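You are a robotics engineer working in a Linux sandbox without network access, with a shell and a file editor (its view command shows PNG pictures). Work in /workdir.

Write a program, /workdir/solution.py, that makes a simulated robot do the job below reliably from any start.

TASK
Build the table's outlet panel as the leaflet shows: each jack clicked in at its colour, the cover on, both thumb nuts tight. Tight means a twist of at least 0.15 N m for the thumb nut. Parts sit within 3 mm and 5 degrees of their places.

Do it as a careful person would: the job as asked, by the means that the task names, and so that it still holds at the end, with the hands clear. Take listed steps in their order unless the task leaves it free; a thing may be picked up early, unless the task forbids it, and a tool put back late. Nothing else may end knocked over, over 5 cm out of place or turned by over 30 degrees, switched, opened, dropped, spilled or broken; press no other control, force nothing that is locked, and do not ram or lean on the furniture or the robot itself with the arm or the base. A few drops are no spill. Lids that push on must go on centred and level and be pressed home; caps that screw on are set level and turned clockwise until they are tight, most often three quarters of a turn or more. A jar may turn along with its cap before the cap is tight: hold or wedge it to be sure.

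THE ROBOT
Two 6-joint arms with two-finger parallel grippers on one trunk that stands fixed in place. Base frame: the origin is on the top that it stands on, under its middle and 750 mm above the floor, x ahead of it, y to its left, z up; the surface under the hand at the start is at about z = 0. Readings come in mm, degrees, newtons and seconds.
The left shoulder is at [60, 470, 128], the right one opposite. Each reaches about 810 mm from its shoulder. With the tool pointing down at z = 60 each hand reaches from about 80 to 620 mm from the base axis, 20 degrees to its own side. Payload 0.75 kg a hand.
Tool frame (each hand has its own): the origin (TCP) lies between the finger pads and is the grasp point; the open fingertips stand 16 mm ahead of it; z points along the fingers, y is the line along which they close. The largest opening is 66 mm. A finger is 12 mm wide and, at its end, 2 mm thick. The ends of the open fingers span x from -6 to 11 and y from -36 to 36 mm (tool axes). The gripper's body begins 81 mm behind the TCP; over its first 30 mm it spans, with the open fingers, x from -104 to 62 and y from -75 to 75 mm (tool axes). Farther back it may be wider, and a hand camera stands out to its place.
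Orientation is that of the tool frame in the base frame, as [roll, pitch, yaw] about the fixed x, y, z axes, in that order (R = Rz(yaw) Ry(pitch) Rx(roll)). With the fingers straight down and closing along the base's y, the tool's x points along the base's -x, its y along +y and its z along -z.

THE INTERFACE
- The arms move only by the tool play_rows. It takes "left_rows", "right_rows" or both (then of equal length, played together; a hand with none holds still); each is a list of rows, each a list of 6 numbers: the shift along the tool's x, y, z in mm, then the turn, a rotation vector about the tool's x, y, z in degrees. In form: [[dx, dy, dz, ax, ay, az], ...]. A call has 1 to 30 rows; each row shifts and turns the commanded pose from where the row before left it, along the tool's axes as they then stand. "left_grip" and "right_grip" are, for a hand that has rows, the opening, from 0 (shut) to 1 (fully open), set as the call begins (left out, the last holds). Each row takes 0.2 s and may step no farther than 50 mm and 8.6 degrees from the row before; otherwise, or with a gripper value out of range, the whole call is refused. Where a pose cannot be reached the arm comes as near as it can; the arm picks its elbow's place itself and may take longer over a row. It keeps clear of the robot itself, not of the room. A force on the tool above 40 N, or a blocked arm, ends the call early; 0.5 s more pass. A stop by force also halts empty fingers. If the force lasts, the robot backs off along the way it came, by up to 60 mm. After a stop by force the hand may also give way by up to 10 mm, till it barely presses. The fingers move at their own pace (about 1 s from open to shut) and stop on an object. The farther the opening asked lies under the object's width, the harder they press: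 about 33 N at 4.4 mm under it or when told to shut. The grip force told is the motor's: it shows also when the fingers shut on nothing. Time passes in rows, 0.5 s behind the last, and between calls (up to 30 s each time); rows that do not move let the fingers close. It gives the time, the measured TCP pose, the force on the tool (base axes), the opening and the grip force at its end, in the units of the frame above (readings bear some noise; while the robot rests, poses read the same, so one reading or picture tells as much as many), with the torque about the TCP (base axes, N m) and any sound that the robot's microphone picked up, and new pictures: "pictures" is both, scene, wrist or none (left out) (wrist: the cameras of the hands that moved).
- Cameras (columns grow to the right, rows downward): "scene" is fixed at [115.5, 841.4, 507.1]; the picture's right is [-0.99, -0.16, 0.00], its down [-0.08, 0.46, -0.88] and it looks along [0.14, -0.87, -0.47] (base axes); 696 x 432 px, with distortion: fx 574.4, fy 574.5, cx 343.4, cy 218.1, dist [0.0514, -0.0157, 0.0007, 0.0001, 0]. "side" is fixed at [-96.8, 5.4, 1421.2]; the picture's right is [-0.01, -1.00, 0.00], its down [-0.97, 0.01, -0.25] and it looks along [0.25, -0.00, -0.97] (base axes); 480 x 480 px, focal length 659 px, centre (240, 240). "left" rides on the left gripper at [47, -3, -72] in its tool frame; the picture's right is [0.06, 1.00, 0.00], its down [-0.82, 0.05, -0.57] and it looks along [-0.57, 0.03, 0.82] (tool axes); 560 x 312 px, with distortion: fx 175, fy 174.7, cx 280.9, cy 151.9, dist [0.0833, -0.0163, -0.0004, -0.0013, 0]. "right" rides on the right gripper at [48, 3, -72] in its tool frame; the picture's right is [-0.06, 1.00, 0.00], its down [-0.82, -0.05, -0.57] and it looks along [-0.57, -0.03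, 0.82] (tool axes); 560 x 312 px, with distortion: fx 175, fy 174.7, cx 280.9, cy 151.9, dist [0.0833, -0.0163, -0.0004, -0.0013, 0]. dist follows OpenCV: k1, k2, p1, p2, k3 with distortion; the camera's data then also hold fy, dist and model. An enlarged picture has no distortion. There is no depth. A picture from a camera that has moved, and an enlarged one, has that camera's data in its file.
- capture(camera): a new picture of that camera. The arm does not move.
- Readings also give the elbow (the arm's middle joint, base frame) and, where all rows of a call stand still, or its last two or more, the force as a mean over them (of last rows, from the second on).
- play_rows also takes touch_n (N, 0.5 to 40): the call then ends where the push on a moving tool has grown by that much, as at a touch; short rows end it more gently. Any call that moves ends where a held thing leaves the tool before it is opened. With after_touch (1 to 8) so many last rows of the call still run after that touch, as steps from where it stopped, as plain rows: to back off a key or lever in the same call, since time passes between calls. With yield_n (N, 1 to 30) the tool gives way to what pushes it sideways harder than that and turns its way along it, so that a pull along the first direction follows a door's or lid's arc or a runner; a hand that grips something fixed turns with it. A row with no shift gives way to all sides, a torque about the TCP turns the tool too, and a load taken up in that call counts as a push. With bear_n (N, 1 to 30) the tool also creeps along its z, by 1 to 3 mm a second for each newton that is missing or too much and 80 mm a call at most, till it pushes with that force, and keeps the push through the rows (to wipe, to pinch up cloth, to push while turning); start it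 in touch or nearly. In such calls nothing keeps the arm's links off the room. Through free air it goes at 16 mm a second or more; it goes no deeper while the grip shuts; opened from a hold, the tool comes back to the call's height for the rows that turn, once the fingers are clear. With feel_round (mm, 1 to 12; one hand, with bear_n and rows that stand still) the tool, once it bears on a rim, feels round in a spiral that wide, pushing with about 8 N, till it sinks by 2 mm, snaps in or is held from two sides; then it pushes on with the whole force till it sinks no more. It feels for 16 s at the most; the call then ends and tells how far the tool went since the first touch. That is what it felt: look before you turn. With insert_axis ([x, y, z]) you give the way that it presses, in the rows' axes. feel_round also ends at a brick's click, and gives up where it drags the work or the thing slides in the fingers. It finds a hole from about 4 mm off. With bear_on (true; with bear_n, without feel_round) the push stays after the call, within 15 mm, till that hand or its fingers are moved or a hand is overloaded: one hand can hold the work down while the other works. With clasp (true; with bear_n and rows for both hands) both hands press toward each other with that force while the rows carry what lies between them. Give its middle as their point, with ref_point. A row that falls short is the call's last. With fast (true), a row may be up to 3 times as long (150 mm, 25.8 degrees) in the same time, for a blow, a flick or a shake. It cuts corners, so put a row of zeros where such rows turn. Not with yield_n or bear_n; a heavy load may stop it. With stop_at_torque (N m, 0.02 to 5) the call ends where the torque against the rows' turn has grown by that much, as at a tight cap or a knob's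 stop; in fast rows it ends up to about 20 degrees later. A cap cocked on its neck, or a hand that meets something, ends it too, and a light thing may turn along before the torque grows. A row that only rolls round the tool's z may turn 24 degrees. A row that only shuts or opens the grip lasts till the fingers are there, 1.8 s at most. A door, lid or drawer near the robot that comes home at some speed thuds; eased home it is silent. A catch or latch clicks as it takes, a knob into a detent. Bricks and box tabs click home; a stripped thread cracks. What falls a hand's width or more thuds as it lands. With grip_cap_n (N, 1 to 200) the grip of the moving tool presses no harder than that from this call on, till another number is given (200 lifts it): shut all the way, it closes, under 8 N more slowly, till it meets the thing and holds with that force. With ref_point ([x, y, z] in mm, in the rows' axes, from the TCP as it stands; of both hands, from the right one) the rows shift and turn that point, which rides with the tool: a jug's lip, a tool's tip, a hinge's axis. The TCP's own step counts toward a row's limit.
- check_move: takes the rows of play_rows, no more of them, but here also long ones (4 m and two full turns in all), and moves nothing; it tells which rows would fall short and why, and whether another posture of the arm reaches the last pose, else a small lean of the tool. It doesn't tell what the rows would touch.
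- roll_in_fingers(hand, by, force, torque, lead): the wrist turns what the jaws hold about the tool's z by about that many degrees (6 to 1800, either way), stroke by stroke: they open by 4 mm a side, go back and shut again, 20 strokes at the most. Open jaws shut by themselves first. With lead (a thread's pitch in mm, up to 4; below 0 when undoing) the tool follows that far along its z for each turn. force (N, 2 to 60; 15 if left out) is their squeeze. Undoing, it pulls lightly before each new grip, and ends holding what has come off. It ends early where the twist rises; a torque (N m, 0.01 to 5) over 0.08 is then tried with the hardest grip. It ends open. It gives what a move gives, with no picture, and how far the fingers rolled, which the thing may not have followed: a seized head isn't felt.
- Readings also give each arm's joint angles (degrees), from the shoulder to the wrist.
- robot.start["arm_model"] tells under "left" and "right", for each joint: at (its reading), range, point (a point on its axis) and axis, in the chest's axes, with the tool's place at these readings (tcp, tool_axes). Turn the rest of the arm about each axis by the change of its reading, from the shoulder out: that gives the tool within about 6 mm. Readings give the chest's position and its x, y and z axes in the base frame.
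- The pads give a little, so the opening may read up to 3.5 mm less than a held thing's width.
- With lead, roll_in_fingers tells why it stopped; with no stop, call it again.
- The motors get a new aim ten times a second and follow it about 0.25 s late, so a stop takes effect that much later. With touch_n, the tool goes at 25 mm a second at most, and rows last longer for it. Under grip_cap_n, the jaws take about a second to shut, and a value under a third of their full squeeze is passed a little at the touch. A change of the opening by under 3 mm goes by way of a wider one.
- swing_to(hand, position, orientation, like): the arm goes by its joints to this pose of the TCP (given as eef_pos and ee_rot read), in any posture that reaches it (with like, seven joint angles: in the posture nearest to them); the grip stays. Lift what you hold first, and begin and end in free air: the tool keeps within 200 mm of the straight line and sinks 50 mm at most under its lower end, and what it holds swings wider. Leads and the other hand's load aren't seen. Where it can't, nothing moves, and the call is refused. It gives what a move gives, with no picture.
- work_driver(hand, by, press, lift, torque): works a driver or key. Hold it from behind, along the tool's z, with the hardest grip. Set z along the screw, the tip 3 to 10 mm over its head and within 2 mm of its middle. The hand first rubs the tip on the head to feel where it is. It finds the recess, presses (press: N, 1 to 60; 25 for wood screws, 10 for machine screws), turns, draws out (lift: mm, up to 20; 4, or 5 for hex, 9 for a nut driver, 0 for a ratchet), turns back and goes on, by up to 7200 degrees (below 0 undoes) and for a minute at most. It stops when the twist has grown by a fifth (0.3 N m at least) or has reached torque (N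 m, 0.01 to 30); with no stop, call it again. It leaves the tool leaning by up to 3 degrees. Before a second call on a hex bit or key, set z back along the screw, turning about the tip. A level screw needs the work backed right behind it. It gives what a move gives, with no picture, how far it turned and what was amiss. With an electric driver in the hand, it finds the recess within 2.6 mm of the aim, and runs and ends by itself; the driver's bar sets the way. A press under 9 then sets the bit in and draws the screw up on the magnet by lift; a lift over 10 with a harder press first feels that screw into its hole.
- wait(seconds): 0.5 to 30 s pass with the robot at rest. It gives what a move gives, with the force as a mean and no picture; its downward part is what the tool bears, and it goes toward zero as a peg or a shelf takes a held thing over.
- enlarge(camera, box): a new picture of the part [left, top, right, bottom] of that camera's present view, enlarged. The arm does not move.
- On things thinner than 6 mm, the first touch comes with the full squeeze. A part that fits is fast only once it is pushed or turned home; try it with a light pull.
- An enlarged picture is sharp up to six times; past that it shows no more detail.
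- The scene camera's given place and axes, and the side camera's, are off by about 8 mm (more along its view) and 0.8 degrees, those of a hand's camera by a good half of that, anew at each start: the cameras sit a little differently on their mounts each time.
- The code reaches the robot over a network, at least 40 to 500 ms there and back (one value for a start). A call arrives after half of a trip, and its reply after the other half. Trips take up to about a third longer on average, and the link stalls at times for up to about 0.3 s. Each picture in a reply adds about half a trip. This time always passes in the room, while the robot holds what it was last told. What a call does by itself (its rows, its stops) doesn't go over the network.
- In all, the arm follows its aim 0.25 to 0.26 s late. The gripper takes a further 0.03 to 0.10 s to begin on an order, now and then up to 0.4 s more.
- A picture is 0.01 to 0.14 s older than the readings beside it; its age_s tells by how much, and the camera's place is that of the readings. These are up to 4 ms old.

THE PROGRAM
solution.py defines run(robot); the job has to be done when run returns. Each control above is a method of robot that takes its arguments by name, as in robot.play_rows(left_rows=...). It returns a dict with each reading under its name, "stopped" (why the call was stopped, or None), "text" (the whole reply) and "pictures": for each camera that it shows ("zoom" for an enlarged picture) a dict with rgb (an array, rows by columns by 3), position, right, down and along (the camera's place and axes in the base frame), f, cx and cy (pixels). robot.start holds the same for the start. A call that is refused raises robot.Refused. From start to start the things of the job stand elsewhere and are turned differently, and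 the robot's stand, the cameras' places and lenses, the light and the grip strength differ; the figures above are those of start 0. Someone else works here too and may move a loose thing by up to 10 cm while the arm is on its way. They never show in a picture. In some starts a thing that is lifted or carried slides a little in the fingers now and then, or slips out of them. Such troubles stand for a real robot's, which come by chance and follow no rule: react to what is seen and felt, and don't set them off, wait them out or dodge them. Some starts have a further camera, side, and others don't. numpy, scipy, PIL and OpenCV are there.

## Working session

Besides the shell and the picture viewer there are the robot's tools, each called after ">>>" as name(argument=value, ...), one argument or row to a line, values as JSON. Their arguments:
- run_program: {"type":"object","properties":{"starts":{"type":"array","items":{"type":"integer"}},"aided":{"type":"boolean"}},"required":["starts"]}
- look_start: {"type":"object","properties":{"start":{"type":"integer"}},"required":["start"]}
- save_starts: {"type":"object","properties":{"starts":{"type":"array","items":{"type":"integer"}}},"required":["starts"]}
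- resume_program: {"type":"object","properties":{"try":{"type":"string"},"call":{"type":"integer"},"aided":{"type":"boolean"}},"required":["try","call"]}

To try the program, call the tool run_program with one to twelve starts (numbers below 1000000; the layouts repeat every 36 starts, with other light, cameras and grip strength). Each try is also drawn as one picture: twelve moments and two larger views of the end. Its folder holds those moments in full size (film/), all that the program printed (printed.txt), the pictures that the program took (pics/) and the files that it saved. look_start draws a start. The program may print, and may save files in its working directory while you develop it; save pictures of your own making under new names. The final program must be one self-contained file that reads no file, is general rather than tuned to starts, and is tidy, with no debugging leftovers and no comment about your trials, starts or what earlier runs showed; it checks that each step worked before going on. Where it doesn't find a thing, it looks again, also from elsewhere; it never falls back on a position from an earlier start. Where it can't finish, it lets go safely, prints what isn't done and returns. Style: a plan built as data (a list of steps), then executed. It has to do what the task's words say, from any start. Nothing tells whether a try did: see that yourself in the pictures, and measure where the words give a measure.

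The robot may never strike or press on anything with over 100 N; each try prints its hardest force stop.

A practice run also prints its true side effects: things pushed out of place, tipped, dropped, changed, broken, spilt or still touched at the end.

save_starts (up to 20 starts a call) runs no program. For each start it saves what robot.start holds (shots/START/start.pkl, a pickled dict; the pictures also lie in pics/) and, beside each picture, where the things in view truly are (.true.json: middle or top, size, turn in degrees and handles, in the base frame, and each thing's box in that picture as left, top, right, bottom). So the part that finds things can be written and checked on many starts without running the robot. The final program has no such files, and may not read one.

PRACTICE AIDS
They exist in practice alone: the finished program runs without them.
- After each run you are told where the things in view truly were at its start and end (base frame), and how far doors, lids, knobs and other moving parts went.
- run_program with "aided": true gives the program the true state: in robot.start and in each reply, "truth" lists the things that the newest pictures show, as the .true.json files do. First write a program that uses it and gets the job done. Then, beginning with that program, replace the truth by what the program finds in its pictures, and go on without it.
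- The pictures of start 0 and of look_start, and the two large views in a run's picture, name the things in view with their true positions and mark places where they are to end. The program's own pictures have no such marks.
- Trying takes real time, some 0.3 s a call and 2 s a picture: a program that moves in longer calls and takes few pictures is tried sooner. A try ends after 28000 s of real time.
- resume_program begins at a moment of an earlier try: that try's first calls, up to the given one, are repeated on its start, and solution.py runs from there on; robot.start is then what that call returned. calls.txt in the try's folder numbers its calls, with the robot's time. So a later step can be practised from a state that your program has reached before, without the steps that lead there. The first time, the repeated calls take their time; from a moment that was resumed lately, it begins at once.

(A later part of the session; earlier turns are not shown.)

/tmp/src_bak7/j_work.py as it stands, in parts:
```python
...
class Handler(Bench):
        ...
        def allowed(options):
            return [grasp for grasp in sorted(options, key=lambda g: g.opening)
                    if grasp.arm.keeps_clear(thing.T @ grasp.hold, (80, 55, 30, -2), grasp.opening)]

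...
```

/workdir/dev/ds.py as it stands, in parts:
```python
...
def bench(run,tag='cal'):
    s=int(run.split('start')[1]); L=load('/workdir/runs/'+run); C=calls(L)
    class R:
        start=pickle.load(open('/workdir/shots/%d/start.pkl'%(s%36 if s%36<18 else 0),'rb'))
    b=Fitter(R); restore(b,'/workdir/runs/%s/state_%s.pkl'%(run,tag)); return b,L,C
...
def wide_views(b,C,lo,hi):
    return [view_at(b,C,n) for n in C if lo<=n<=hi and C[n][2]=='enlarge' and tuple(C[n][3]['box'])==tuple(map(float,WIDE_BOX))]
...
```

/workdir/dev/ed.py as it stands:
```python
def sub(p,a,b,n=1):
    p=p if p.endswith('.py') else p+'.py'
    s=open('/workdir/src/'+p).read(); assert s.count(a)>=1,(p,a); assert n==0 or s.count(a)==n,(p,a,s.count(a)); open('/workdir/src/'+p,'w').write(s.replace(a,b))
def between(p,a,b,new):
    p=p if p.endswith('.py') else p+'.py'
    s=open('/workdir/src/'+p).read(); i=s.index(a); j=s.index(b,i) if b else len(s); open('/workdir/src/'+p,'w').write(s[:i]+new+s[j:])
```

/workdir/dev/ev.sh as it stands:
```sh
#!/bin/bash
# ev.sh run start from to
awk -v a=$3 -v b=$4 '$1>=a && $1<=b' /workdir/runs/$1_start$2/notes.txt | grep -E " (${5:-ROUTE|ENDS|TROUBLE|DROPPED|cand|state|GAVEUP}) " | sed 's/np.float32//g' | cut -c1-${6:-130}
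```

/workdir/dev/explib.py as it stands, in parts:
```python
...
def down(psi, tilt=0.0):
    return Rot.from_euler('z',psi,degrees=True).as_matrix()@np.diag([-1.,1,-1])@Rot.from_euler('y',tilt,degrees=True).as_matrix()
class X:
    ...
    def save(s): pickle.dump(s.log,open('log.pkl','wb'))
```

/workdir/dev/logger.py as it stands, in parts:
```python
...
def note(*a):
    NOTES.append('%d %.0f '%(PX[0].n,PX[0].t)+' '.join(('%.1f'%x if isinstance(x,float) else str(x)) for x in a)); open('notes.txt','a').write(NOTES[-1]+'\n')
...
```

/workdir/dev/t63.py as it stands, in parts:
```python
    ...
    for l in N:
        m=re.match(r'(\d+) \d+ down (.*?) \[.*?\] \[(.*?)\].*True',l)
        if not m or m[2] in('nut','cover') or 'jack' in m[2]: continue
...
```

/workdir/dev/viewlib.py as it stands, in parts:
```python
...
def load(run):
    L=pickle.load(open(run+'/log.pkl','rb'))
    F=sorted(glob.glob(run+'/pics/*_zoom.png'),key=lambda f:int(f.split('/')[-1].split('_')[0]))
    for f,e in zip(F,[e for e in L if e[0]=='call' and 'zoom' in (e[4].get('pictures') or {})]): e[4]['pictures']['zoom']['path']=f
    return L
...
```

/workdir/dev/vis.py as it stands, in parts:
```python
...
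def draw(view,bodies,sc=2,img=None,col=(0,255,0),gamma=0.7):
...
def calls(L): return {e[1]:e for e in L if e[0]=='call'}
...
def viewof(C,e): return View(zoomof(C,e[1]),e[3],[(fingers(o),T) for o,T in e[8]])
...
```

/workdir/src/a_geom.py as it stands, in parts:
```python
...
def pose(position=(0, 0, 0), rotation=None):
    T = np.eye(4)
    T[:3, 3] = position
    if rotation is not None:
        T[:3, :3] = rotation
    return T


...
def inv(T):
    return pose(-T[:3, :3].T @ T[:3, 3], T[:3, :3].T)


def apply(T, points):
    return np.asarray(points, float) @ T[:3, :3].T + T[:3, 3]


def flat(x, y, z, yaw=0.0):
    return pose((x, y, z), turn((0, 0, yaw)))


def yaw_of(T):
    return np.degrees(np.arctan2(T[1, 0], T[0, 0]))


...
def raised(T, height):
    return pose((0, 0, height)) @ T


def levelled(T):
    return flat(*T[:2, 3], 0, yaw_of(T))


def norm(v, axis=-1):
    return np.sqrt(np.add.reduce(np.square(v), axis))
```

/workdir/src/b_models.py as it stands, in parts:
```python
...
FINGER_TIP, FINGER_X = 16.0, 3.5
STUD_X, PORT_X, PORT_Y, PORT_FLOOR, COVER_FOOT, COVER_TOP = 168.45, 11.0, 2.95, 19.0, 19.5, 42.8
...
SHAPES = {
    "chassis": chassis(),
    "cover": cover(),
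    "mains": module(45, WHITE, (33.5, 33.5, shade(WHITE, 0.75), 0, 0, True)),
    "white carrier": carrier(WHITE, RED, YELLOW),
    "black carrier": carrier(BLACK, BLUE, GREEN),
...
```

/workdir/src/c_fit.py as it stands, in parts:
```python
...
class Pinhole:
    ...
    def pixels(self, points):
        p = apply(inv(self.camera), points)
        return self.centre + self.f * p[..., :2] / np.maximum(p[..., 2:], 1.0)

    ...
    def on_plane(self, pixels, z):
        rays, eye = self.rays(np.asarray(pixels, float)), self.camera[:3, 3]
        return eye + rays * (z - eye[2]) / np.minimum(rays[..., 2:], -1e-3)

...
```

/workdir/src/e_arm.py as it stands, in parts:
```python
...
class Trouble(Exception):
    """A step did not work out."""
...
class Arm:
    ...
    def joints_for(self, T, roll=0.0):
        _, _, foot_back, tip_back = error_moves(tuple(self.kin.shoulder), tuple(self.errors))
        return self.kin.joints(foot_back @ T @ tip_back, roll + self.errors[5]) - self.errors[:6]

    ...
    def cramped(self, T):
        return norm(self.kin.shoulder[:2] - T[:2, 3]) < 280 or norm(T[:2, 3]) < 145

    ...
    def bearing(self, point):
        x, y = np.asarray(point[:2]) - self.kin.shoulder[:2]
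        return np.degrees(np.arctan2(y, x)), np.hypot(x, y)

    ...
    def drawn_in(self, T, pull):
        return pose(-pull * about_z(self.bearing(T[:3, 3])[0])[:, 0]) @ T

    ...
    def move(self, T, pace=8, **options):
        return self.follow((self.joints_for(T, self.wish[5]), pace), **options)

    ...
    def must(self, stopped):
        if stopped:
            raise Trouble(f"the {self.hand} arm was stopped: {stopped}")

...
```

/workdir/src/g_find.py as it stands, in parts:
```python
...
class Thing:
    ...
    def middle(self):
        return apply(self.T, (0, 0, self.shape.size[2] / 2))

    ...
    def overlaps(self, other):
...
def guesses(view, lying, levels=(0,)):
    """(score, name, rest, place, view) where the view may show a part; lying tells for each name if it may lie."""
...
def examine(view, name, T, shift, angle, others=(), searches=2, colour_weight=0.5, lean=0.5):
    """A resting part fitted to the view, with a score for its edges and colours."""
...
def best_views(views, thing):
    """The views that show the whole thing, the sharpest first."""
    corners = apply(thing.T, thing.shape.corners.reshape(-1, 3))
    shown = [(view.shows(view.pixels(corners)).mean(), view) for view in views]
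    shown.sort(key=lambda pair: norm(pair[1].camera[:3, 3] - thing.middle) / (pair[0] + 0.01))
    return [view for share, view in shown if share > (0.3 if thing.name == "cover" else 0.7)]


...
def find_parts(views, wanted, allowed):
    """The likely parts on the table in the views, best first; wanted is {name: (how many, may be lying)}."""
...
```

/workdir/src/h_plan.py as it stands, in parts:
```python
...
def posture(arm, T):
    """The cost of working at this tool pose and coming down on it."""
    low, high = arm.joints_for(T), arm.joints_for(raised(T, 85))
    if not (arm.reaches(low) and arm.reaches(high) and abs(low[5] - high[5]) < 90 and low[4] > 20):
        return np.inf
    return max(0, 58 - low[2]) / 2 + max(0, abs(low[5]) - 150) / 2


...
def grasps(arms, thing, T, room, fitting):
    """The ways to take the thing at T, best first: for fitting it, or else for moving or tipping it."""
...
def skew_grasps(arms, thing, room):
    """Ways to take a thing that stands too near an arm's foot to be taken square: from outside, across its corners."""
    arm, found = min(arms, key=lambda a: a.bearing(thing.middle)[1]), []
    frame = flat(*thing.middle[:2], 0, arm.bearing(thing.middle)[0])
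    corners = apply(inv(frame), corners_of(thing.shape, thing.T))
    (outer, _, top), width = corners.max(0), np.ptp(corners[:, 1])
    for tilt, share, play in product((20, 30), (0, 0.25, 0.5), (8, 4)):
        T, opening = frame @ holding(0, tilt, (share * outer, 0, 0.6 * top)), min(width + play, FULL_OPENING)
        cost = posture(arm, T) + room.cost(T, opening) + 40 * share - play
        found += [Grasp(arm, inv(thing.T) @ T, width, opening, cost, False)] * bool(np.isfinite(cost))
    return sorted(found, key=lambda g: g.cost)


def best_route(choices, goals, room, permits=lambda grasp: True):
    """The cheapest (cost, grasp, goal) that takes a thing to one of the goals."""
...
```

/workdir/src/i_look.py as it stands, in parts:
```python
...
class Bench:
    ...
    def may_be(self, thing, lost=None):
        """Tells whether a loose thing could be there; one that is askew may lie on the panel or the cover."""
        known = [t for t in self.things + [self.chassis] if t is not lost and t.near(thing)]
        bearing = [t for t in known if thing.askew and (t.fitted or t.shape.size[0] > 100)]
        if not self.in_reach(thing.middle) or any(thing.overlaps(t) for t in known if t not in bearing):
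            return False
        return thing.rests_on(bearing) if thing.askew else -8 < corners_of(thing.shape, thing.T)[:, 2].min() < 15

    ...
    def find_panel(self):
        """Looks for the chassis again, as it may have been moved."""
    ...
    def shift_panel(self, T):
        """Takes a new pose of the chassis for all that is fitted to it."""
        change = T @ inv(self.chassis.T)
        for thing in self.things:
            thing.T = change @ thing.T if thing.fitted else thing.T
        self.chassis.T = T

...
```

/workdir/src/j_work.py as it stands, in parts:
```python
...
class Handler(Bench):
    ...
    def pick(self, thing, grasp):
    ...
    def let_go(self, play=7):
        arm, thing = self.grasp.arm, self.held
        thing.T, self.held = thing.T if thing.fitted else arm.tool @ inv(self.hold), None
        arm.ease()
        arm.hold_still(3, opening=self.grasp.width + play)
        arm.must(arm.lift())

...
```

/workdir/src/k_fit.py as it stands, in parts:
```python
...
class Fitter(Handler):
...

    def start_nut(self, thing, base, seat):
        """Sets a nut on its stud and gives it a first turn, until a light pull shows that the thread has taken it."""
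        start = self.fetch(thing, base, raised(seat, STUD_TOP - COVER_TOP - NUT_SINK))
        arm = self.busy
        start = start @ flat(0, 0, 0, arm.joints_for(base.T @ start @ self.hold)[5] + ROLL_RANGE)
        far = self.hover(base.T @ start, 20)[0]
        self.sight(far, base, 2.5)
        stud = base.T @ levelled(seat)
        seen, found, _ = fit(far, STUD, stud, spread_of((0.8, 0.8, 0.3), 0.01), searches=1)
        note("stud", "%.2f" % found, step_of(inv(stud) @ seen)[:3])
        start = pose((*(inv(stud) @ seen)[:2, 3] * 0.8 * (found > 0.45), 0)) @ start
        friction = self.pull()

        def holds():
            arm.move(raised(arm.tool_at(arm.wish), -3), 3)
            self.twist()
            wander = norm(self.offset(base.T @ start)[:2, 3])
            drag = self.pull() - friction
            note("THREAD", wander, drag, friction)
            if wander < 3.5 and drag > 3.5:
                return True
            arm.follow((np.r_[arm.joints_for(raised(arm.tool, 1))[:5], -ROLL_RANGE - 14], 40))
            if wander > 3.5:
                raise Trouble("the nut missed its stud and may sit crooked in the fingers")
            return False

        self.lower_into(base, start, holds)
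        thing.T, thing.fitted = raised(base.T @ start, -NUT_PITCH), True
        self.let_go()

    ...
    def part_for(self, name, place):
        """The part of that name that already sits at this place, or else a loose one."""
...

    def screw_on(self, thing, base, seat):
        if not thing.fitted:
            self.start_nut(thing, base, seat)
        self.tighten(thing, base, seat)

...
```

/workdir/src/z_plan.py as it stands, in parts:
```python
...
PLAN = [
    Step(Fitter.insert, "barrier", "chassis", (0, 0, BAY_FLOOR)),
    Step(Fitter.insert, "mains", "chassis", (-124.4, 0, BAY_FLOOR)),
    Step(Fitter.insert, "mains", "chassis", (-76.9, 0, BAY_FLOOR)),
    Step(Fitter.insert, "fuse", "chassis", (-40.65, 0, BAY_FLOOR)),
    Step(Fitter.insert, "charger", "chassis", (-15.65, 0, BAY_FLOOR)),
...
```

```bash
cd /workdir/dev; python3 - <<'P'
from ed import *
sub('h_plan','arm.joints_for(raised(T, 85))','arm.joints_for(raised(T, min(max(122 - T[2, 3], 52), 85)))')
sub('h_plan','for tilt, share, play in product((20, 30), (0, 0.25, 0.5), (8, 4)):','for tilt, share, play in product((20, 30), (0, 0.25, 0.5), (8, 4)) if arm.cramped(thing.T) else ():')
sub('k_fit','''    def start_nut(self, thing, base, seat):''','''    def spare_reach(self, T):
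        """How much farther out than on a nut at T a hand that points down could still work, up to 20 mm."""
        def works(arm, farther):
            tool = pose(apply(T, (0, 0, FINGER_TIP + 10)), down(arm.bearing(T[:3, 3])[0]))
            return np.isfinite(posture(arm, arm.drawn_in(tool, -farther)))

        return next((farther for farther in range(20, -100, -2) if any(works(arm, farther) for arm in self.arms)), -100)

    def draw_near(self, base, seat):
        """Takes the panel by its cover and swings it a little about its other end, to bring this seat within reach."""
        pivot = flat(-seat[0, 3], 0, 0)
        swings = [pivot @ flat(0, 0, 0, angle) @ inv(pivot) for angle in sorted(range(-12, 13), key=abs)]
        swing = max(swings, key=lambda swing: self.spare_reach(base.T @ swing @ seat))
        cover = self.part_for("cover", base.T)
        room, on_base = self.room(cover), inv(base.T) @ cover.T
        grasp = best_route(grasps(self.arms, cover, cover.T, room, True), [base.T @ swing @ on_base], room)[1]
        note("DRAW", self.spare_reach(base.T @ seat), yaw_of(swing))
        if grasp is None:
            raise Trouble("the stud is out of reach")
        self.pick(cover, grasp)
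        goal, cover.T = levelled(cover.T) @ inv(on_base) @ swing @ on_base, base.T @ on_base
        grasp.arm.must(grasp.arm.move(goal @ grasp.hold, 3))
        self.shift_panel(base.T @ swing)
        self.let_go()
        self.find_panel()

    def start_nut(self, thing, base, seat):''')
sub('k_fit','''    def screw_on(self, thing, base, seat):
        if not thing.fitted:''','''    def screw_on(self, thing, base, seat):
        if self.spare_reach(base.T @ seat) < 4:
            self.draw_near(base, seat)
        if not thing.fitted:''')
P
cd ..; dev/ev.sh 030 23 0 1100 'cand black|fallen|TROUBLE|ROUTE (black|white)|reloc black' 200 | head -50; grep -n 'def levelled' -A5 src/a_geom.py
```

```text
491 740 ROUTE white carrier left -20 42.0 8 False [170.   0.] lean 0 0 
510 774 ROUTE white carrier right 0 42.0 2 True [ 406.6 -119.6] lean 0 0 
716 1034 cand black carrier [ 17.5 -27.2  21.5] 0.35 0.20 0
716 1034 TROUBLE the black carrier was not found
895 1244 TROUBLE the black carrier was not found
979 1360 cand black carrier [ -47.8 -296.3   25.6] 0.41 0.01 90
988 1365 cand black carrier [-34.   23.2  20.9] 0.39 0.03 90
991 1370 cand black carrier [ 154.4 -432.8   25.7] 0.38 0.08 90
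1090 1477 cand black carrier [565.5 317.4  18. ] 0.80 0.80 0
1090 1477 ROUTE black carrier left -10 45.0 -2 False [170.   0.] lean 0 0 
1092 1487 reloc black carrier 0.83 [-0.8  1.4  1.  -0.1 -0.  -0.2]
1094 1490 reloc black carrier 0.80 [ 0.1  0.5  0.6 -0.4 -0.1  0. ]
66:def levelled(T):
67-    return flat(*T[:2, 3], 0, yaw_of(T))
68-
69-
70-def norm(v, axis=-1):
71-    return np.sqrt(np.add.reduce(np.square(v), axis))
```

```bash
cd /workdir; cat src/g_find.py; cat dev/sh.py
```

```text
# ---------------------------------------------------------------- finding the parts

LEVEL, SPAN = 25.0, 175


class Thing:
    def __init__(self, name, T, score=0.0):
        self.name, self.shape, self.T, self.score = name, SHAPES[name], T, score
        self.fitted = self.askew = self.ends_known = False

    @property
    def middle(self):
        return apply(self.T, (0, 0, self.shape.size[2] / 2))

    @property
    def upright(self):
        return lean_of(self.T) < 30

    @property
    def overturned(self):
        return lean_of(self.T) > 135

    def near(self, other):
        return norm(self.middle - other.middle) < (norm(self.shape.size) + norm(other.shape.size)) / 2

    def rests_on(self, others):
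        """Tells whether it neither floats above the table or the others, nor reaches far into them."""
        far, side = 5000.0, np.arange(-0.5, 0.5, 3 / norm(self.shape.size)) * norm(self.shape.size)
        grid, x, y = np.stack(np.meshgrid(side, side), -1).reshape(-1, 2), *self.middle[:2]
        under = Pinhole(pose((x, y, -far)), far, 0).cast([(self.shape, self.T)], grid)[0] - far
        ground = far - Pinhole(pose((x, y, far), turn((180, 0, 0))), far, 0).cast([(t.shape, t.T) for t in others], grid * (1, -1))[0]
        under, ground = under.reshape(len(side), -1), np.maximum(ground, 2.5).reshape(len(side), -1)
        return (minimum_filter(under, 3) - ground).min() < 10 and (maximum_filter(under, 3) - ground).min() > -8

    def overlaps(self, other):
        if not self.near(other):
            return False
        for a, b in ((self, other), (other, self)):
            inside = abs(apply(inv(a.T), b.middle) - (0, 0, a.shape.size[2] / 2)) - a.shape.size / 2
            if inside.max() < b.shape.size.min() / 2 - 3:
                return True
        return False


def rests(name, lying):
    """The ways a part can rest: its pose under the middle of its upper face, and that face's size and height."""
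    size = SHAPES[name].size
    if name == "cover":
        return [(pose((-167.85, 0, 0)), (38.8, 51, 23.3))]
    found = []
    for R in map(turn, [(0, 0, 0)] + lying * [(90, 0, 0), (0, 90, 0), (180, 0, 0)]):
        upper = abs(R @ size).round(1) - (0, 2.4 * (size[2] > 36 and R[2, 2] > 0.5), 0)
        found.append((pose((0, 0, upper[2] / 2) - R[:, 2] * size[2] / 2, R), tuple(upper)))
    return found


def tones(colours):
    """Brightness, and tint in two components."""
    r, g, b = np.moveaxis(log_colour(colours), -1, 0)
    return (r + g + b) / 3, (r - g) / 2 ** 0.5, (r + g - 2 * b) / 6 ** 0.5


def likeness(seen, expected, brighter=0.0, slack=0.4, tinted=True):
    """From 0 to 1: how well two tones agree, given that light and sheen change brightness and pale the tint."""
    (light, a, b), (light0, a0, b0) = seen, expected
    scale = np.clip((a * a0 + b * b0) / (a0 ** 2 + b0 ** 2 + 1e-6), 0.5, 1.55)
    off = ((a - scale * a0) ** 2 + (b - scale * b0) ** 2) / (0.15 + 0.12 * scale * np.hypot(a0, b0)) ** 2
    return 1 / (1 + off * tinted + ((light - light0 - brighter) / slack) ** 2)


def colour_match(view, shape, T):
    """How well the part's upper side has the colours that it should."""
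    box_ = view.pixels(apply(T, shape.corners.reshape(-1, 3)))
    lo, hi = np.maximum(box_.min(0), 0), np.minimum(box_.max(0), view.rgb.shape[1::-1])
    uv = np.stack(np.meshgrid(*np.linspace(lo, hi, 24).T), -1).reshape(-1, 2)
    depth, expected = view.cast([(shape, T)], uv)
    lit = (abs(expected[:, None] - shape.colour).max(2) < 0.1).any(1)
    keep = view.shows(uv) & np.isfinite(depth) & lit
    if keep.sum() < 8:
        return 0.0
    seen, expected = tones(view.colours(uv[keep])), tones(expected[keep])
    brighter = np.median(seen[0] - expected[0])
    hollow = expected[0] < tones(shape.main_colour)[0] - 0.45
    match = likeness(seen, expected, brighter, tinted=~hollow | (shape.size[0] > 40)).mean() / (1 + (brighter / 0.7) ** 2)
    plain = keep.copy()
    plain[keep] = expected[0] == np.sort(expected[0])[keep.sum() // 2]
    light = seen[0][minimum_filter(plain.reshape(24, 24), 3).ravel()[keep]]
    blemish = np.percentile(abs(light - np.median(light)), 98) if T[2, 2] < 0.87 and len(light) > 30 else 0
    return match / (1 + (blemish / 0.6) ** 4)


def end_for_end(shape, T):
    """The pose with the part's top where its foot was."""
    return T @ pose((0, 0, shape.size[2]), turn((180, 0, 0)))


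def bears_marks(shape):
    return bool(np.any(shape.lo[:, 2] > shape.size[2] - 0.1))


def unevenness(view, shape, T):
    """How much the colour varies where the part's top is taken to be."""
    grid = np.stack(np.meshgrid(*[np.linspace(-side, side, 25) for side in (0.33, 0.3) * shape.size[:2]], 1), -1).reshape(-1, 3)
    seen = log_colour(view.colours(view.pixels(apply(T, grid * (1, 1, shape.size[2])))))
    return (seen - grid @ np.linalg.lstsq(grid, seen, rcond=None)[0]).std()


def outlines(view, sizes):
    """For each size of upper face: how well a rectangle's edges show at each place, and at which turn."""
    eye, centre = view.camera[:3, 3], view.on_plane(view.centre, LEVEL)
    pixel = norm(centre - eye) / 200
    grid = (np.arange(2 * SPAN + 1) - SPAN) * pixel
    plan = centre + np.stack(np.broadcast_arrays(grid[None], grid[:, None], 0), -1)
    uv = view.pixels(plan)
    colours, shown = view.colours(uv), cv2.erode(np.float32(view.shows(uv)), np.ones((3, 3)))
    image = cv2.GaussianBlur(log_colour(colours), (0, 0), 0.5)
    best = {size: np.zeros((2,) + shown.shape, np.float32) for size in sizes}
    for yaw in range(0, 180, 10):
        M = cv2.getRotationMatrix2D((SPAN, SPAN), yaw, 1)
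        turned, seen, edges = cv2.warpAffine(image, M, shown.shape), cv2.warpAffine(shown, M, shown.shape), []
        for across in (np.outer(np.ones(5), (-0.1, 0, 0.1)), np.outer((-0.1, 0, 0.1), np.ones(5))):
            edge = cv2.sqrt(cv2.transform(cv2.filter2D(turned, -1, across) ** 2, np.ones((1, 3)))) * seen
            edges.append(edge / (edge + 0.06))
        edges = [np.maximum(edges[axis] - 0.3 * edges[1 - axis], 0) for axis in (0, 1)]
        for size in sizes:
            half = np.array(size[:2]) / 2 / pixel * (eye[2] - LEVEL) / (eye[2] - size[2] - 2.5)
            sides = []
            for axis in (0, 1):
                along = cv2.blur(edges[axis], (1, max(int(2 * half[1 - axis]) - 4, 1) | 1)[::1 - 2 * axis])
                sides += [np.roll(along, sign * round(half[axis]), 1 - axis) for sign in (-1, 1)]
            score = sum(sides) / 6 + np.minimum(np.minimum(*sides[:2]), np.minimum(*sides[2:])) / 3
            score = cv2.warpAffine(score, M, shown.shape, flags=cv2.WARP_INVERSE_MAP | cv2.INTER_LINEAR)
            np.copyto(best[size][1], yaw, where=score > best[size][0])
            np.maximum(score, best[size][0], out=best[size][0])
    return plan, pixel, tones(colours), best


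def guesses(view, lying, levels=(0,)):
    """(score, name, rest, place, view) where the view may show a part; lying tells for each name if it may lie."""
    ways = [(name, raised(rest, level), (*size[:2], size[2] + level))
            for name in lying for rest, size in rests(name, lying[name]) for level in levels]
    plan, pixel, colours, best = outlines(view, {size for _, _, size in ways})
    eye, found = view.camera[:3, 3], []
    alike = {name: np.float32(likeness(colours, tones(SHAPES[name].main_colour), slack=0.6)) for name in lying}
    for name, rest, size in ways:
        score, yaws = best[size]
        score = score * cv2.blur(alike[name], (int(min(size[:2]) / pixel) | 1,) * 2) ** 0.7
        peaks = np.argwhere((score == cv2.dilate(score, np.ones((7, 7)))) & (score > 0.1))
        for row, column in peaks[np.argsort(-score[tuple(peaks.T)])][:8]:
            x, y, _ = eye + (plan[row, column] - eye) * (eye[2] - size[2] - 2.5) / (eye[2] - LEVEL)
            found.append((score[row, column], name, rest, flat(x, y, 2.5, yaws[row, column]), view))
    return found


def examine(view, name, T, shift, angle, others=(), searches=2, colour_weight=0.5, lean=0.5):
    """A resting part fitted to the view, with a score for its edges and colours."""
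    shape = SHAPES[name]
    pivot, rise = np.array([0, 0, shape.size[2] / 2]), min(shift, 2.5) + 0.4 * (lean - 0.5)
    leans = [lean, lean]
    if name == "cover":
        pivot[0] = np.clip(apply(inv(T), view.on_plane(view.centre, 24))[0], -STUD_X, STUD_X)
        leans[1] = max(0.5, lean / 3)
    if (name == "barrier" or "jack" in name) and T[2, 2] > 0.9 and lean < 1:
        others, leans = list(others) + [(HOLDER, T)], [1.5, 1.5]
    spread = spread_of((shift, shift, rise), (*leans, angle), pivot, (inv(T) @ levelled(T))[:3, :3])
    T, found, _ = fit(view, shape, T, spread, others, searches)
    if lean > 1:
        colour_weight *= 0 if name in ("nut", "cover") else 0.5
    thing = Thing(name, T, found * colour_match(view, shape, T) ** colour_weight)
    thing.askew = lean > 1
    return thing


def best_views(views, thing):
    """The views that show the whole thing, the sharpest first."""
    corners = apply(thing.T, thing.shape.corners.reshape(-1, 3))
    shown = [(view.shows(view.pixels(corners)).mean(), view) for view in views]
    shown.sort(key=lambda pair: norm(pair[1].camera[:3, 3] - thing.middle) / (pair[0] + 0.01))
    return [view for share, view in shown if share > (0.3 if thing.name == "cover" else 0.7)]


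def confirm(views, view, name, T, around=lambda view: (), lean=0.5):
    """The part fitted to a view, scored by that view and by the best of the others; around gives what may hide it."""
    thing = examine(view, name, T, 3, 5, around(view), 2 + (lean > 1), lean=lean)
    for other in [v for v in best_views(views, thing) if v is not view][:1 if thing.score > 0.4 else 0]:
        again = examine(other, name, thing.T, 2, 2, around(other), lean=min(lean, 3))
        worse, thing = sorted((thing, again), key=lambda t: t.score)
        thing.score += 0.3 * (worse.score - thing.score)
    return thing


def find_parts(views, wanted, allowed):
    """The likely parts on the table in the views, best first; wanted is {name: (how many, may be lying)}."""
    lying = {name: may_lie for name, (_, may_lie) in wanted.items()}
    pool = sorted((guess for view in views for guess in guesses(view, lying)), key=lambda guess: -guess[0])
    found = []
    for name, (count, may_lie) in wanted.items():
        shape, options = SHAPES[name], []
        sure = [t for t in found if t.score > 0.7]
        for score, _, rest, place, view in (guess for guess in pool if guess[1] == name):
            rough = Thing(name, place @ rest)
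            if len(options) < (200 if may_lie else 100) and allowed(rough) and not any(t.overlaps(rough) for t in sure):
                for T in (place @ flat(0, 0, 0, a) @ rest for a in (0, 90, 180, 270)):
                    options.append((Thing(name, T, score * colour_match(view, shape, T) ** 2), view))
        tried, good = [], 0
        for rough, view in sorted(options, key=lambda option: -option[0].score):
            there = [t for t in tried if t.overlaps(rough) and (t.upright, t.overturned) == (rough.upright, rough.overturned)]
            if len(there) >= (1 if any(t.score > 0.78 for t in there) else 3):
                continue
            if len(tried) >= 4 * count + 6 + 6 * may_lie or (good >= count and not any(t.overlaps(rough) for t in tried)):
                continue
            tried.append(confirm(views, view, name, rough.T))
            good += tried[-1].score > 0.78 and not there
        found += [thing for thing in tried if allowed(thing)]
    chosen = []
    for thing in sorted(found, key=lambda t: -t.score - 0.05 * t.upright):
        if thing.score > 0.35 and not any(thing.overlaps(t) for t in chosen):
            chosen.append(thing)
    return chosen
# sh.py run n n n ... : last zoom picture at or before each call, with the best named fit there
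from vis import *
import sys
run=sys.argv[1]; L=load('/workdir/runs/'+run); C=calls(L); ims=[]; raw='raw' in sys.argv
for a in [a for a in sys.argv[2:] if a!='raw']:
    n=int(a)
    while 'zoom' not in (C[n][4].get('pictures') or {}): n-=1
    F=[e for e in L if e[0]=='fit' and e[1]==n and e[2] and e[2]!='chassis']
    if F and not raw:
        e=max(F,key=lambda e:e[5][1]); im=draw(viewof(C,e),[(SHAPES[e[2]],e[5][0])],sc=1)
    else: im=(255*(zoomof(C,n)['rgb']/255.)**.7).astype(np.uint8)
    im=np.ascontiguousarray(im[:312,:560]); cv2.putText(im,str(n),(5,20),0,.6,(255,255,0),2); ims.append(np.pad(im,((0,312-im.shape[0]),(0,560-im.shape[1]),(0,0))))
k=2 if len(ims)<=4 else 3
while len(ims)%k: ims.append(ims[0]*0)
Image.fromarray(np.vstack([np.hstack(ims[i:i+k]) for i in range(0,len(ims),k)])).save('/tmp/a.png')
```

```bash
cd /workdir; dev/ev.sh 030 23 0 330 'cand' 120; cd dev; cat > t110.py <<'E'
from ds import *
b,L,C=bench('030_start23')
V=wide_views(b,C,0,720); p=np.array([565,317,18.])
t=Thing('black carrier',flat(565.5,317.4,0,84))
S=best_views(V,t); print([(v.n,round(norm(v.camera[:3,3]-p))) for v in S])
ims=[]
for v in S[:6]:
    g=[(round(float(x[0]),2),x[3][:2,3].round(),round(yaw_of(x[3]))) for x in guesses(v,{'black carrier':False}) if norm(x[3][:2,3]-p[:2])<30]
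    e=[examine(v,t.name,t.T@flat(0,0,0,a),3,5) for a in (0,180)]
    print(v.n,g,[(round(x.score,2),x.T[:3,3].round(),b.may_be(x)) for x in e])
    ims.append(draw(v,[(t.shape,e[0].T)],sc=1)[:312,:560])
while len(ims)%3: ims.append(ims[0]*0)
Image.fromarray(np.vstack([np.hstack(ims[i:i+3]) for i in range(0,len(ims),3)])).save('/tmp/a.png')
print([(t.name,t.middle.round()) for t in b.things])
E
python3 t110.py
```

```text
133 166 cand blue jack [ 247.9 -438.5   15.4] 0.92 0.92 0
133 166 cand green jack [ 180.6 -259.6   15. ] 0.91 0.91 0
133 166 cand nut [ 391.  -393.3    9.6] 0.91 0.91 0
133 166 cand cover [278.5 -73.7  12.4] 0.89 0.89 0
133 166 cand end block [ 488.7 -200.4   16.3] 0.89 0.89 0
133 166 cand mains [431.2 304.6  21.7] 0.88 0.88 0
133 166 cand nut [ 455.6 -496.1   10.3] 0.87 0.87 0
133 166 cand end block [ 522.1 -427.6   17.9] 0.87 0.87 0
133 166 cand mains [387.4 181.9  23.1] 0.86 0.86 0
133 166 cand white carrier [546.  237.1  19.2] 0.84 0.84 0
133 166 cand fuse [421.5 244.3  19.9] 0.84 0.84 0
133 166 cand video [491.8  97.8  18.8] 0.84 0.84 0
133 166 cand yellow jack [ 356.  -334.8   15.8] 0.83 0.83 0
133 166 cand barrier [306.5 181.7  18.7] 0.82 0.82 3
133 166 cand charger [326.  331.4  20.3] 0.82 0.82 0
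133 166 cand red jack [ 343.9 -418.7   15.5] 0.78 0.78 0
137 190 cand blank [176.2 203.6  20. ] 0.72 0.75 0
[(89, 322), (612, 324), (653, 349), (178, 351), (176, 361), (651, 362), (599, 377), (74, 378), (158, 399), (633, 397), (160, 447), (76, 397), (635, 448)]
89 [(0.53, array([552., 319.]), 80)] [(np.float64(0.81), array([564., 317.,  -1.]), np.True_), (np.float64(0.5), array([564., 317.,  -1.]), np.True_)]
612 [(0.53, array([552., 318.]), 80)] [(np.float64(0.8), array([565., 317.,  -1.]), np.True_), (np.float64(0.49), array([565., 317.,  -1.]), np.True_)]
653 [(0.49, array([554., 323.]), 80), (0.42, array([566., 321.]), 80), (0.39, array([558., 333.]), 0)] [(np.float64(0.8), array([565., 316.,  -1.]), np.True_), (np.float64(0.52), array([565., 316.,  -1.]), np.True_)]
178 [(0.51, array([553., 324.]), 80), (0.31, array([555., 302.]), 170)] [(np.float64(0.8), array([565., 316.,  -1.]), np.True_), (np.float64(0.54), array([565., 316.,  -1.]), np.True_)]
176 [(0.5, array([549., 314.]), 90)] [(np.float64(0.79), array([566., 318.,  -1.]), np.True_), (np.float64(0.52), array([566., 318.,  -1.]), np.True_)]
651 [(0.47, array([549., 313.]), 90)] [(np.float64(0.79), array([565., 318.,  -2.]), np.True_), (np.float64(0.52), array([565., 318.,  -2.]), np.True_)]
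[('blue jack', array([ 248., -438.,   15.])), ('green jack', array([ 181., -260.,   15.])), ('nut', array([ 391., -393.,   10.])), ('cover', array([278., -74.,  12.])), ('end block', array([ 489., -200.,   16.])), ('mains', array([431., 305.,  22.])), ('nut', array([ 456., -496.,   10.])), ('end block', array([ 522., -428.,   18.])), ('mains', array([387., 182.,  23.])), ('white carrier', array([546., 237.,  19.])), ('fuse', array([422., 244.,  20.])), ('video', array([492.,  98.,  19.])), ('yellow jack', array([ 356., -335.,   16.])), ('barrier', array([306., 182.,  19.])), ('charger', array([326., 331.,  20.])), ('red jack', array([ 344., -419.,   16.])), ('blank', array([176., 204.,  18.]))]
```

View /tmp/a.png

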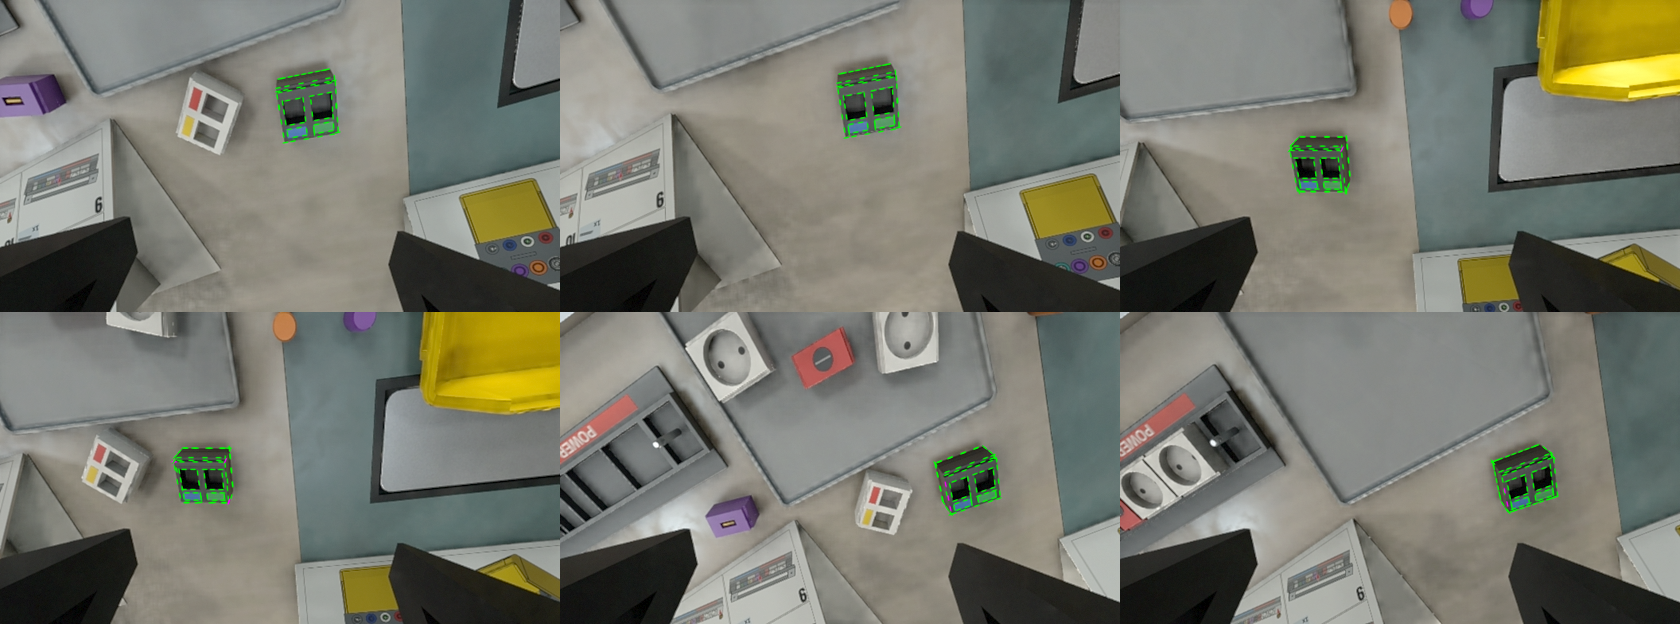

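```bash
cd /workdir/dev; cat > t111.py <<'E'
from ds import *
import sys,time
for run in sys.argv[1:]:
    b,L,C=bench(run); n=int([l for l in open('/workdir/runs/'+run+'/notes.txt') if ' cand ' in l][0].split()[0])
    V=wide_views(b,C,0,n); V=[v for v in V if norm(v.on_plane(v.centre,20)-v.camera[:3,3])>280]
    known=b.things; b.things=[]; names=[s.part for s in PLAN]; t0=time.time()
    F=find_parts(V,{m:(names.count(m),'jack' in m) for m in SHAPES if m in names},b.may_be)
    ok=[t for t in F if any(k.name==t.name and norm(k.middle-t.middle)<8 for k in known)]
    print(run,'%.0fs'%(time.time()-t0),len(known),len(ok),'min %.2f'%min(t.score for t in ok),[(t.name,t.middle.round(),round(float(t.score),2)) for t in F if t not in ok and t.score>.5])
E
python3 t111.py 030_start23 030_start45; python3 - <<'P'
from ed import *
sub('g_find','''            if len(options) < (200 if may_lie else 100) and allowed(rough) and not any(t.overlaps(rough) for t in sure):
                for T in (place @ flat(0, 0, 0, a) @ rest for a in (0, 90, 180, 270)):
''','''            if len(options) < (360 if may_lie else 180) and allowed(rough) and not any(t.overlaps(rough) for t in sure):
                top = rough.middle * (1, 1, 2)
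                as_foot = (view.on_plane(view.pixels(top), 0) - top) * (1, 1, 0)
                for shift, yaw in product([0 * as_foot] + [as_foot] * int(norm(as_foot) > 6), (0, 90, 180, 270)):
                    T = pose(shift) @ place @ flat(0, 0, 0, yaw) @ rest
''')
P
(python3 t111.py 030_start23 030_start18 030_start19 030_start20 & python3 t111.py 030_start21 030_start22 030_start45 030_start47; wait)
```

```text
030_start23 14s 17 17 min 0.77 [('blank', array([587., 116.,  18.]), 0.52)]
030_start45 15s 18 18 min 0.72 [('blank', array([326., 146.,  21.]), 0.51)]
030_start21 15s 18 18 min 0.80 [('blue jack', array([ 318., -395.,   13.]), 0.5)]
030_start22 16s 18 18 min 0.73 [('green jack', array([ 647., -298.,   17.]), 0.53)]
030_start45 17s 18 18 min 0.72 []
030_start47 17s 18 18 min 0.68 []
030_start23 15s 17 17 min 0.77 [('black carrier', array([564., 317.,  18.]), 0.8)]
030_start18 18s 18 19 min 0.60 [('barrier', array([300., 493.,  18.]), 0.55)]
030_start19 17s 18 18 min 0.78 [('barrier', array([271., 392.,  18.]), 0.71), ('barrier', array([311., 395.,  18.]), 0.7)]
030_start20 18s 18 18 min 0.74 [('cover', array([264., 316.,  12.]), 0.55)]
```

```bash
cd /workdir; dev/ev.sh 030 45 0 1800 'panel|state' 120 | head -12;  dev/ev.sh 030 45 660 880 'ROUTE|down|try|wide|shut' 170
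```

```text
143 182 state cal
175 235 panel ['0.89', '0.89'] [ 0.4 -0.5  0.1 -0.3 -0.4 -0.1]
203 278 state 0
226 315 state 1
250 349 state 2
310 434 state 3
338 474 state 4
361 511 state 5
413 587 state 6
457 661 state 7
501 736 state 8
532 782 state 9
661 990   wide 0.86 0.89 [ 1.6 -0.  -2.2 -0.1  0.1  0.1]
667 1001 down green jack [0. 0.] [ 0.5  0.1 -1.2 -0.   0.3  0. ] [0.9, -1.3, 8.5] True
667 1001 try green jack True
673 1008 ROUTE end block right 0 41.8 2 True [ 340.3 -251.1] lean 0 0 
683 1021 shut 41.4 41.8 [-0.5 -0.6  0.   0.3 -0.2 -0.4]
688 1030   wide 0.87 0.88 [ 0.1 -0.   0.6 -0.1  0.4 -0.2]
694 1040 down end block [0. 0.] [-1.1  0.3 27.7  0.1  0.1  0.1] [0.9, 0.4, 4.8] True
698 1045 down end block [0. 0.] [-1.1  0.5  5.6  0.4  0.1 -0.1] [-1.1, -2.5, 21.7] False
708 1057 down end block [0.2 0. ] [-1.3  0.8  5.7  0.5  0.3 -0.2] [-0.8, -0.2, 23.6] False
723 1074 down end block [0.4 0. ] [-0.9  1.2  8.1  0.5  0.3  0.1] [-0.1, 4.9, 12.9] False
733 1086 down end block [-0.2 -0.2] [-1.1  0.6  5.3  0.5  0.2 -0.4] [-1.1, 3.9, 24.2] False
747 1103 down end block [0.8 0. ] [-0.7  0.7  4.9  0.2  0.1 -0. ] [-2.3, 5.1, 25.4] False
757 1115 down end block [0.8 0. ] [-0.5  0.6  5.   0.2  0.4 -0.1] [-2.5, 5.1, 26.0] False
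757 1115 try end block False
764 1123   wide 0.48 0.91 [ 1.4  0.1  1.5 -0.1 -4.9 -0.1]
770 1133 down end block [-0.4 -0.6] [-1.  -1.  27.8 -0.1 -0.3  0.1] [1.4, 1.6, 4.8] True
777 1142 down end block [-0.4 -0.6] [-1.1  0.3  7.7  0.5  0.2 -0.3] [-0.5, 0.9, 13.4] False
791 1157 try end block None
798 1165   wide 0.66 0.89 [ 1.   0.1  0.2 -0.1 -3.6 -0.2]
802 1172 down end block [1. 0.] [-0.2 -0.  28.4 -0.   0.4  0.2] [1.0, 0.1, 3.8] True
816 1187 try end block None
823 1195   wide 0.90 0.93 [ 0.1 -0.1  0.2 -0.1 -0.  -0.1]
827 1202 down end block [1. 0.] [ 0.4 -0.  28.2 -0.2  0.1  0. ] [1.7, 0.8, 4.8] True
840 1217 down end block [1. 0.] [-0.7 -0.5  8.4 -0.1  0.2  0.1] [-0.5, 2.4, 17.6] False
853 1232 down end block [1. 0.] [-0.7  0.3  8.1  0.2  0.4  0.1] [-0.9, 4.6, 16.4] False
867 1248 try end block None
876 1261   wide 0.90 0.90 [ 0.1  0.1 -0.  -0.1 -0.7 -0. ]
```

```bash
cd /workdir/dev; cat > t112.py <<'E'
from vis import *
import re,sys,glob
rows=[]
for s in (45,22,18,21):
    run='030_start%d'%s; L=load('/workdir/runs/'+run); C=calls(L)
    for l in open('/workdir/runs/'+run+'/notes.txt'):
        if ' down end block' in l:
            v=[np.array(x.replace(',',' ').split(),float) for x in re.findall(r'\[(.*?)\]',l)]
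            if v[1][2]>20: continue
            n=int(l.split()[0])
            while 'zoom' not in (C[n][4].get('pictures') or {}): n-=1
            e=[e for e in L if e[0]=='fit' and e[1]==n and e[2]=='end block'][-1]; view=viewof(C,e); T=e[5][0]
            ch=[e for e in L if e[0]=='fit' and e[1]==n and e[2] is None][-1][5][0]
            u=view.pixels(apply(T,(0,0,32))); x0,y0=np.round(u).astype(int)-32
            im=cv2.resize((255*(view.rgb[y0:y0+64,x0:x0+64]/255.)**.55).astype(np.uint8),None,fx=2.5,fy=2.5,interpolation=cv2.INTER_CUBIC)
            tip=min((apply(ch,(x,0,54)) for x in(-STUD_X,STUD_X)),key=lambda p:norm(p-T[:3,3]))
            for p,c in((u,(0,255,0)),(view.pixels(tip),(255,0,0))): cv2.circle(im,tuple(np.round((p-(x0,y0)+.5)*2.5-.5).astype(int)),2,c,-1)
            cv2.putText(im,'%d/%d %s'%(s,n,l.split()[-1][0]),(2,12),0,.4,(255,255,0),1); rows.append(im)
while len(rows)%9: rows.append(rows[0]*0)
Image.fromarray(np.vstack([np.hstack(rows[i:i+9]) for i in range(0,len(rows),9)])).save('/tmp/a.png')
E
python3 t112.py; sed -n '/^def fit/,$p' ../src/c_fit.py
```

```text
def fit(view, shape, prior, spread, others=(), searches=2):
    """Returns the shape's pose in the view, the share of its edges that were found, and the pose's information."""
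    T, rng, whiten = prior, np.random.default_rng(0), np.linalg.inv(spread)
    for k in range(searches):
        probe = Edges(view, shape, T, others, 1)
        if probe.count < 4:
            return prior, 0.0, np.zeros((6, 6))
        narrow = spread * 0.4 ** k
        reach = np.clip(2.5 * np.percentile(norm(probe.jacobian @ narrow), 80), 4, 60)
        T = T @ step(Edges(view, shape, T, others, reach).search(np.zeros(6), narrow, rng))
    for reach in (2, 1, 1):
        edges = Edges(view, shape, T, others, reach)
        if edges.count < 4:
            return prior, 0.0, np.zeros((6, 6))
        shift, trust = edges.peaks()
        J, move, drift = edges.jacobian, np.zeros(6), step_of(inv(prior) @ T)
        for scale in (1.5, 1.0, 0.7, 0.7):
            w = edges.weight * trust / (1 + ((shift - J @ move) / scale) ** 2) ** 2 / 0.7 ** 2
            info = J.T @ (J * w[:, None])
            move = np.linalg.solve(info + whiten.T @ whiten, J.T @ (w * shift) - whiten.T @ whiten @ drift)
        T = T @ step(move)
    found = (edges.weight * trust * (abs(shift - J @ move) < max(1.1, 0.45 * edges.pixels_per_mm))).sum() / edges.weight.sum()
    return T, found, info
```

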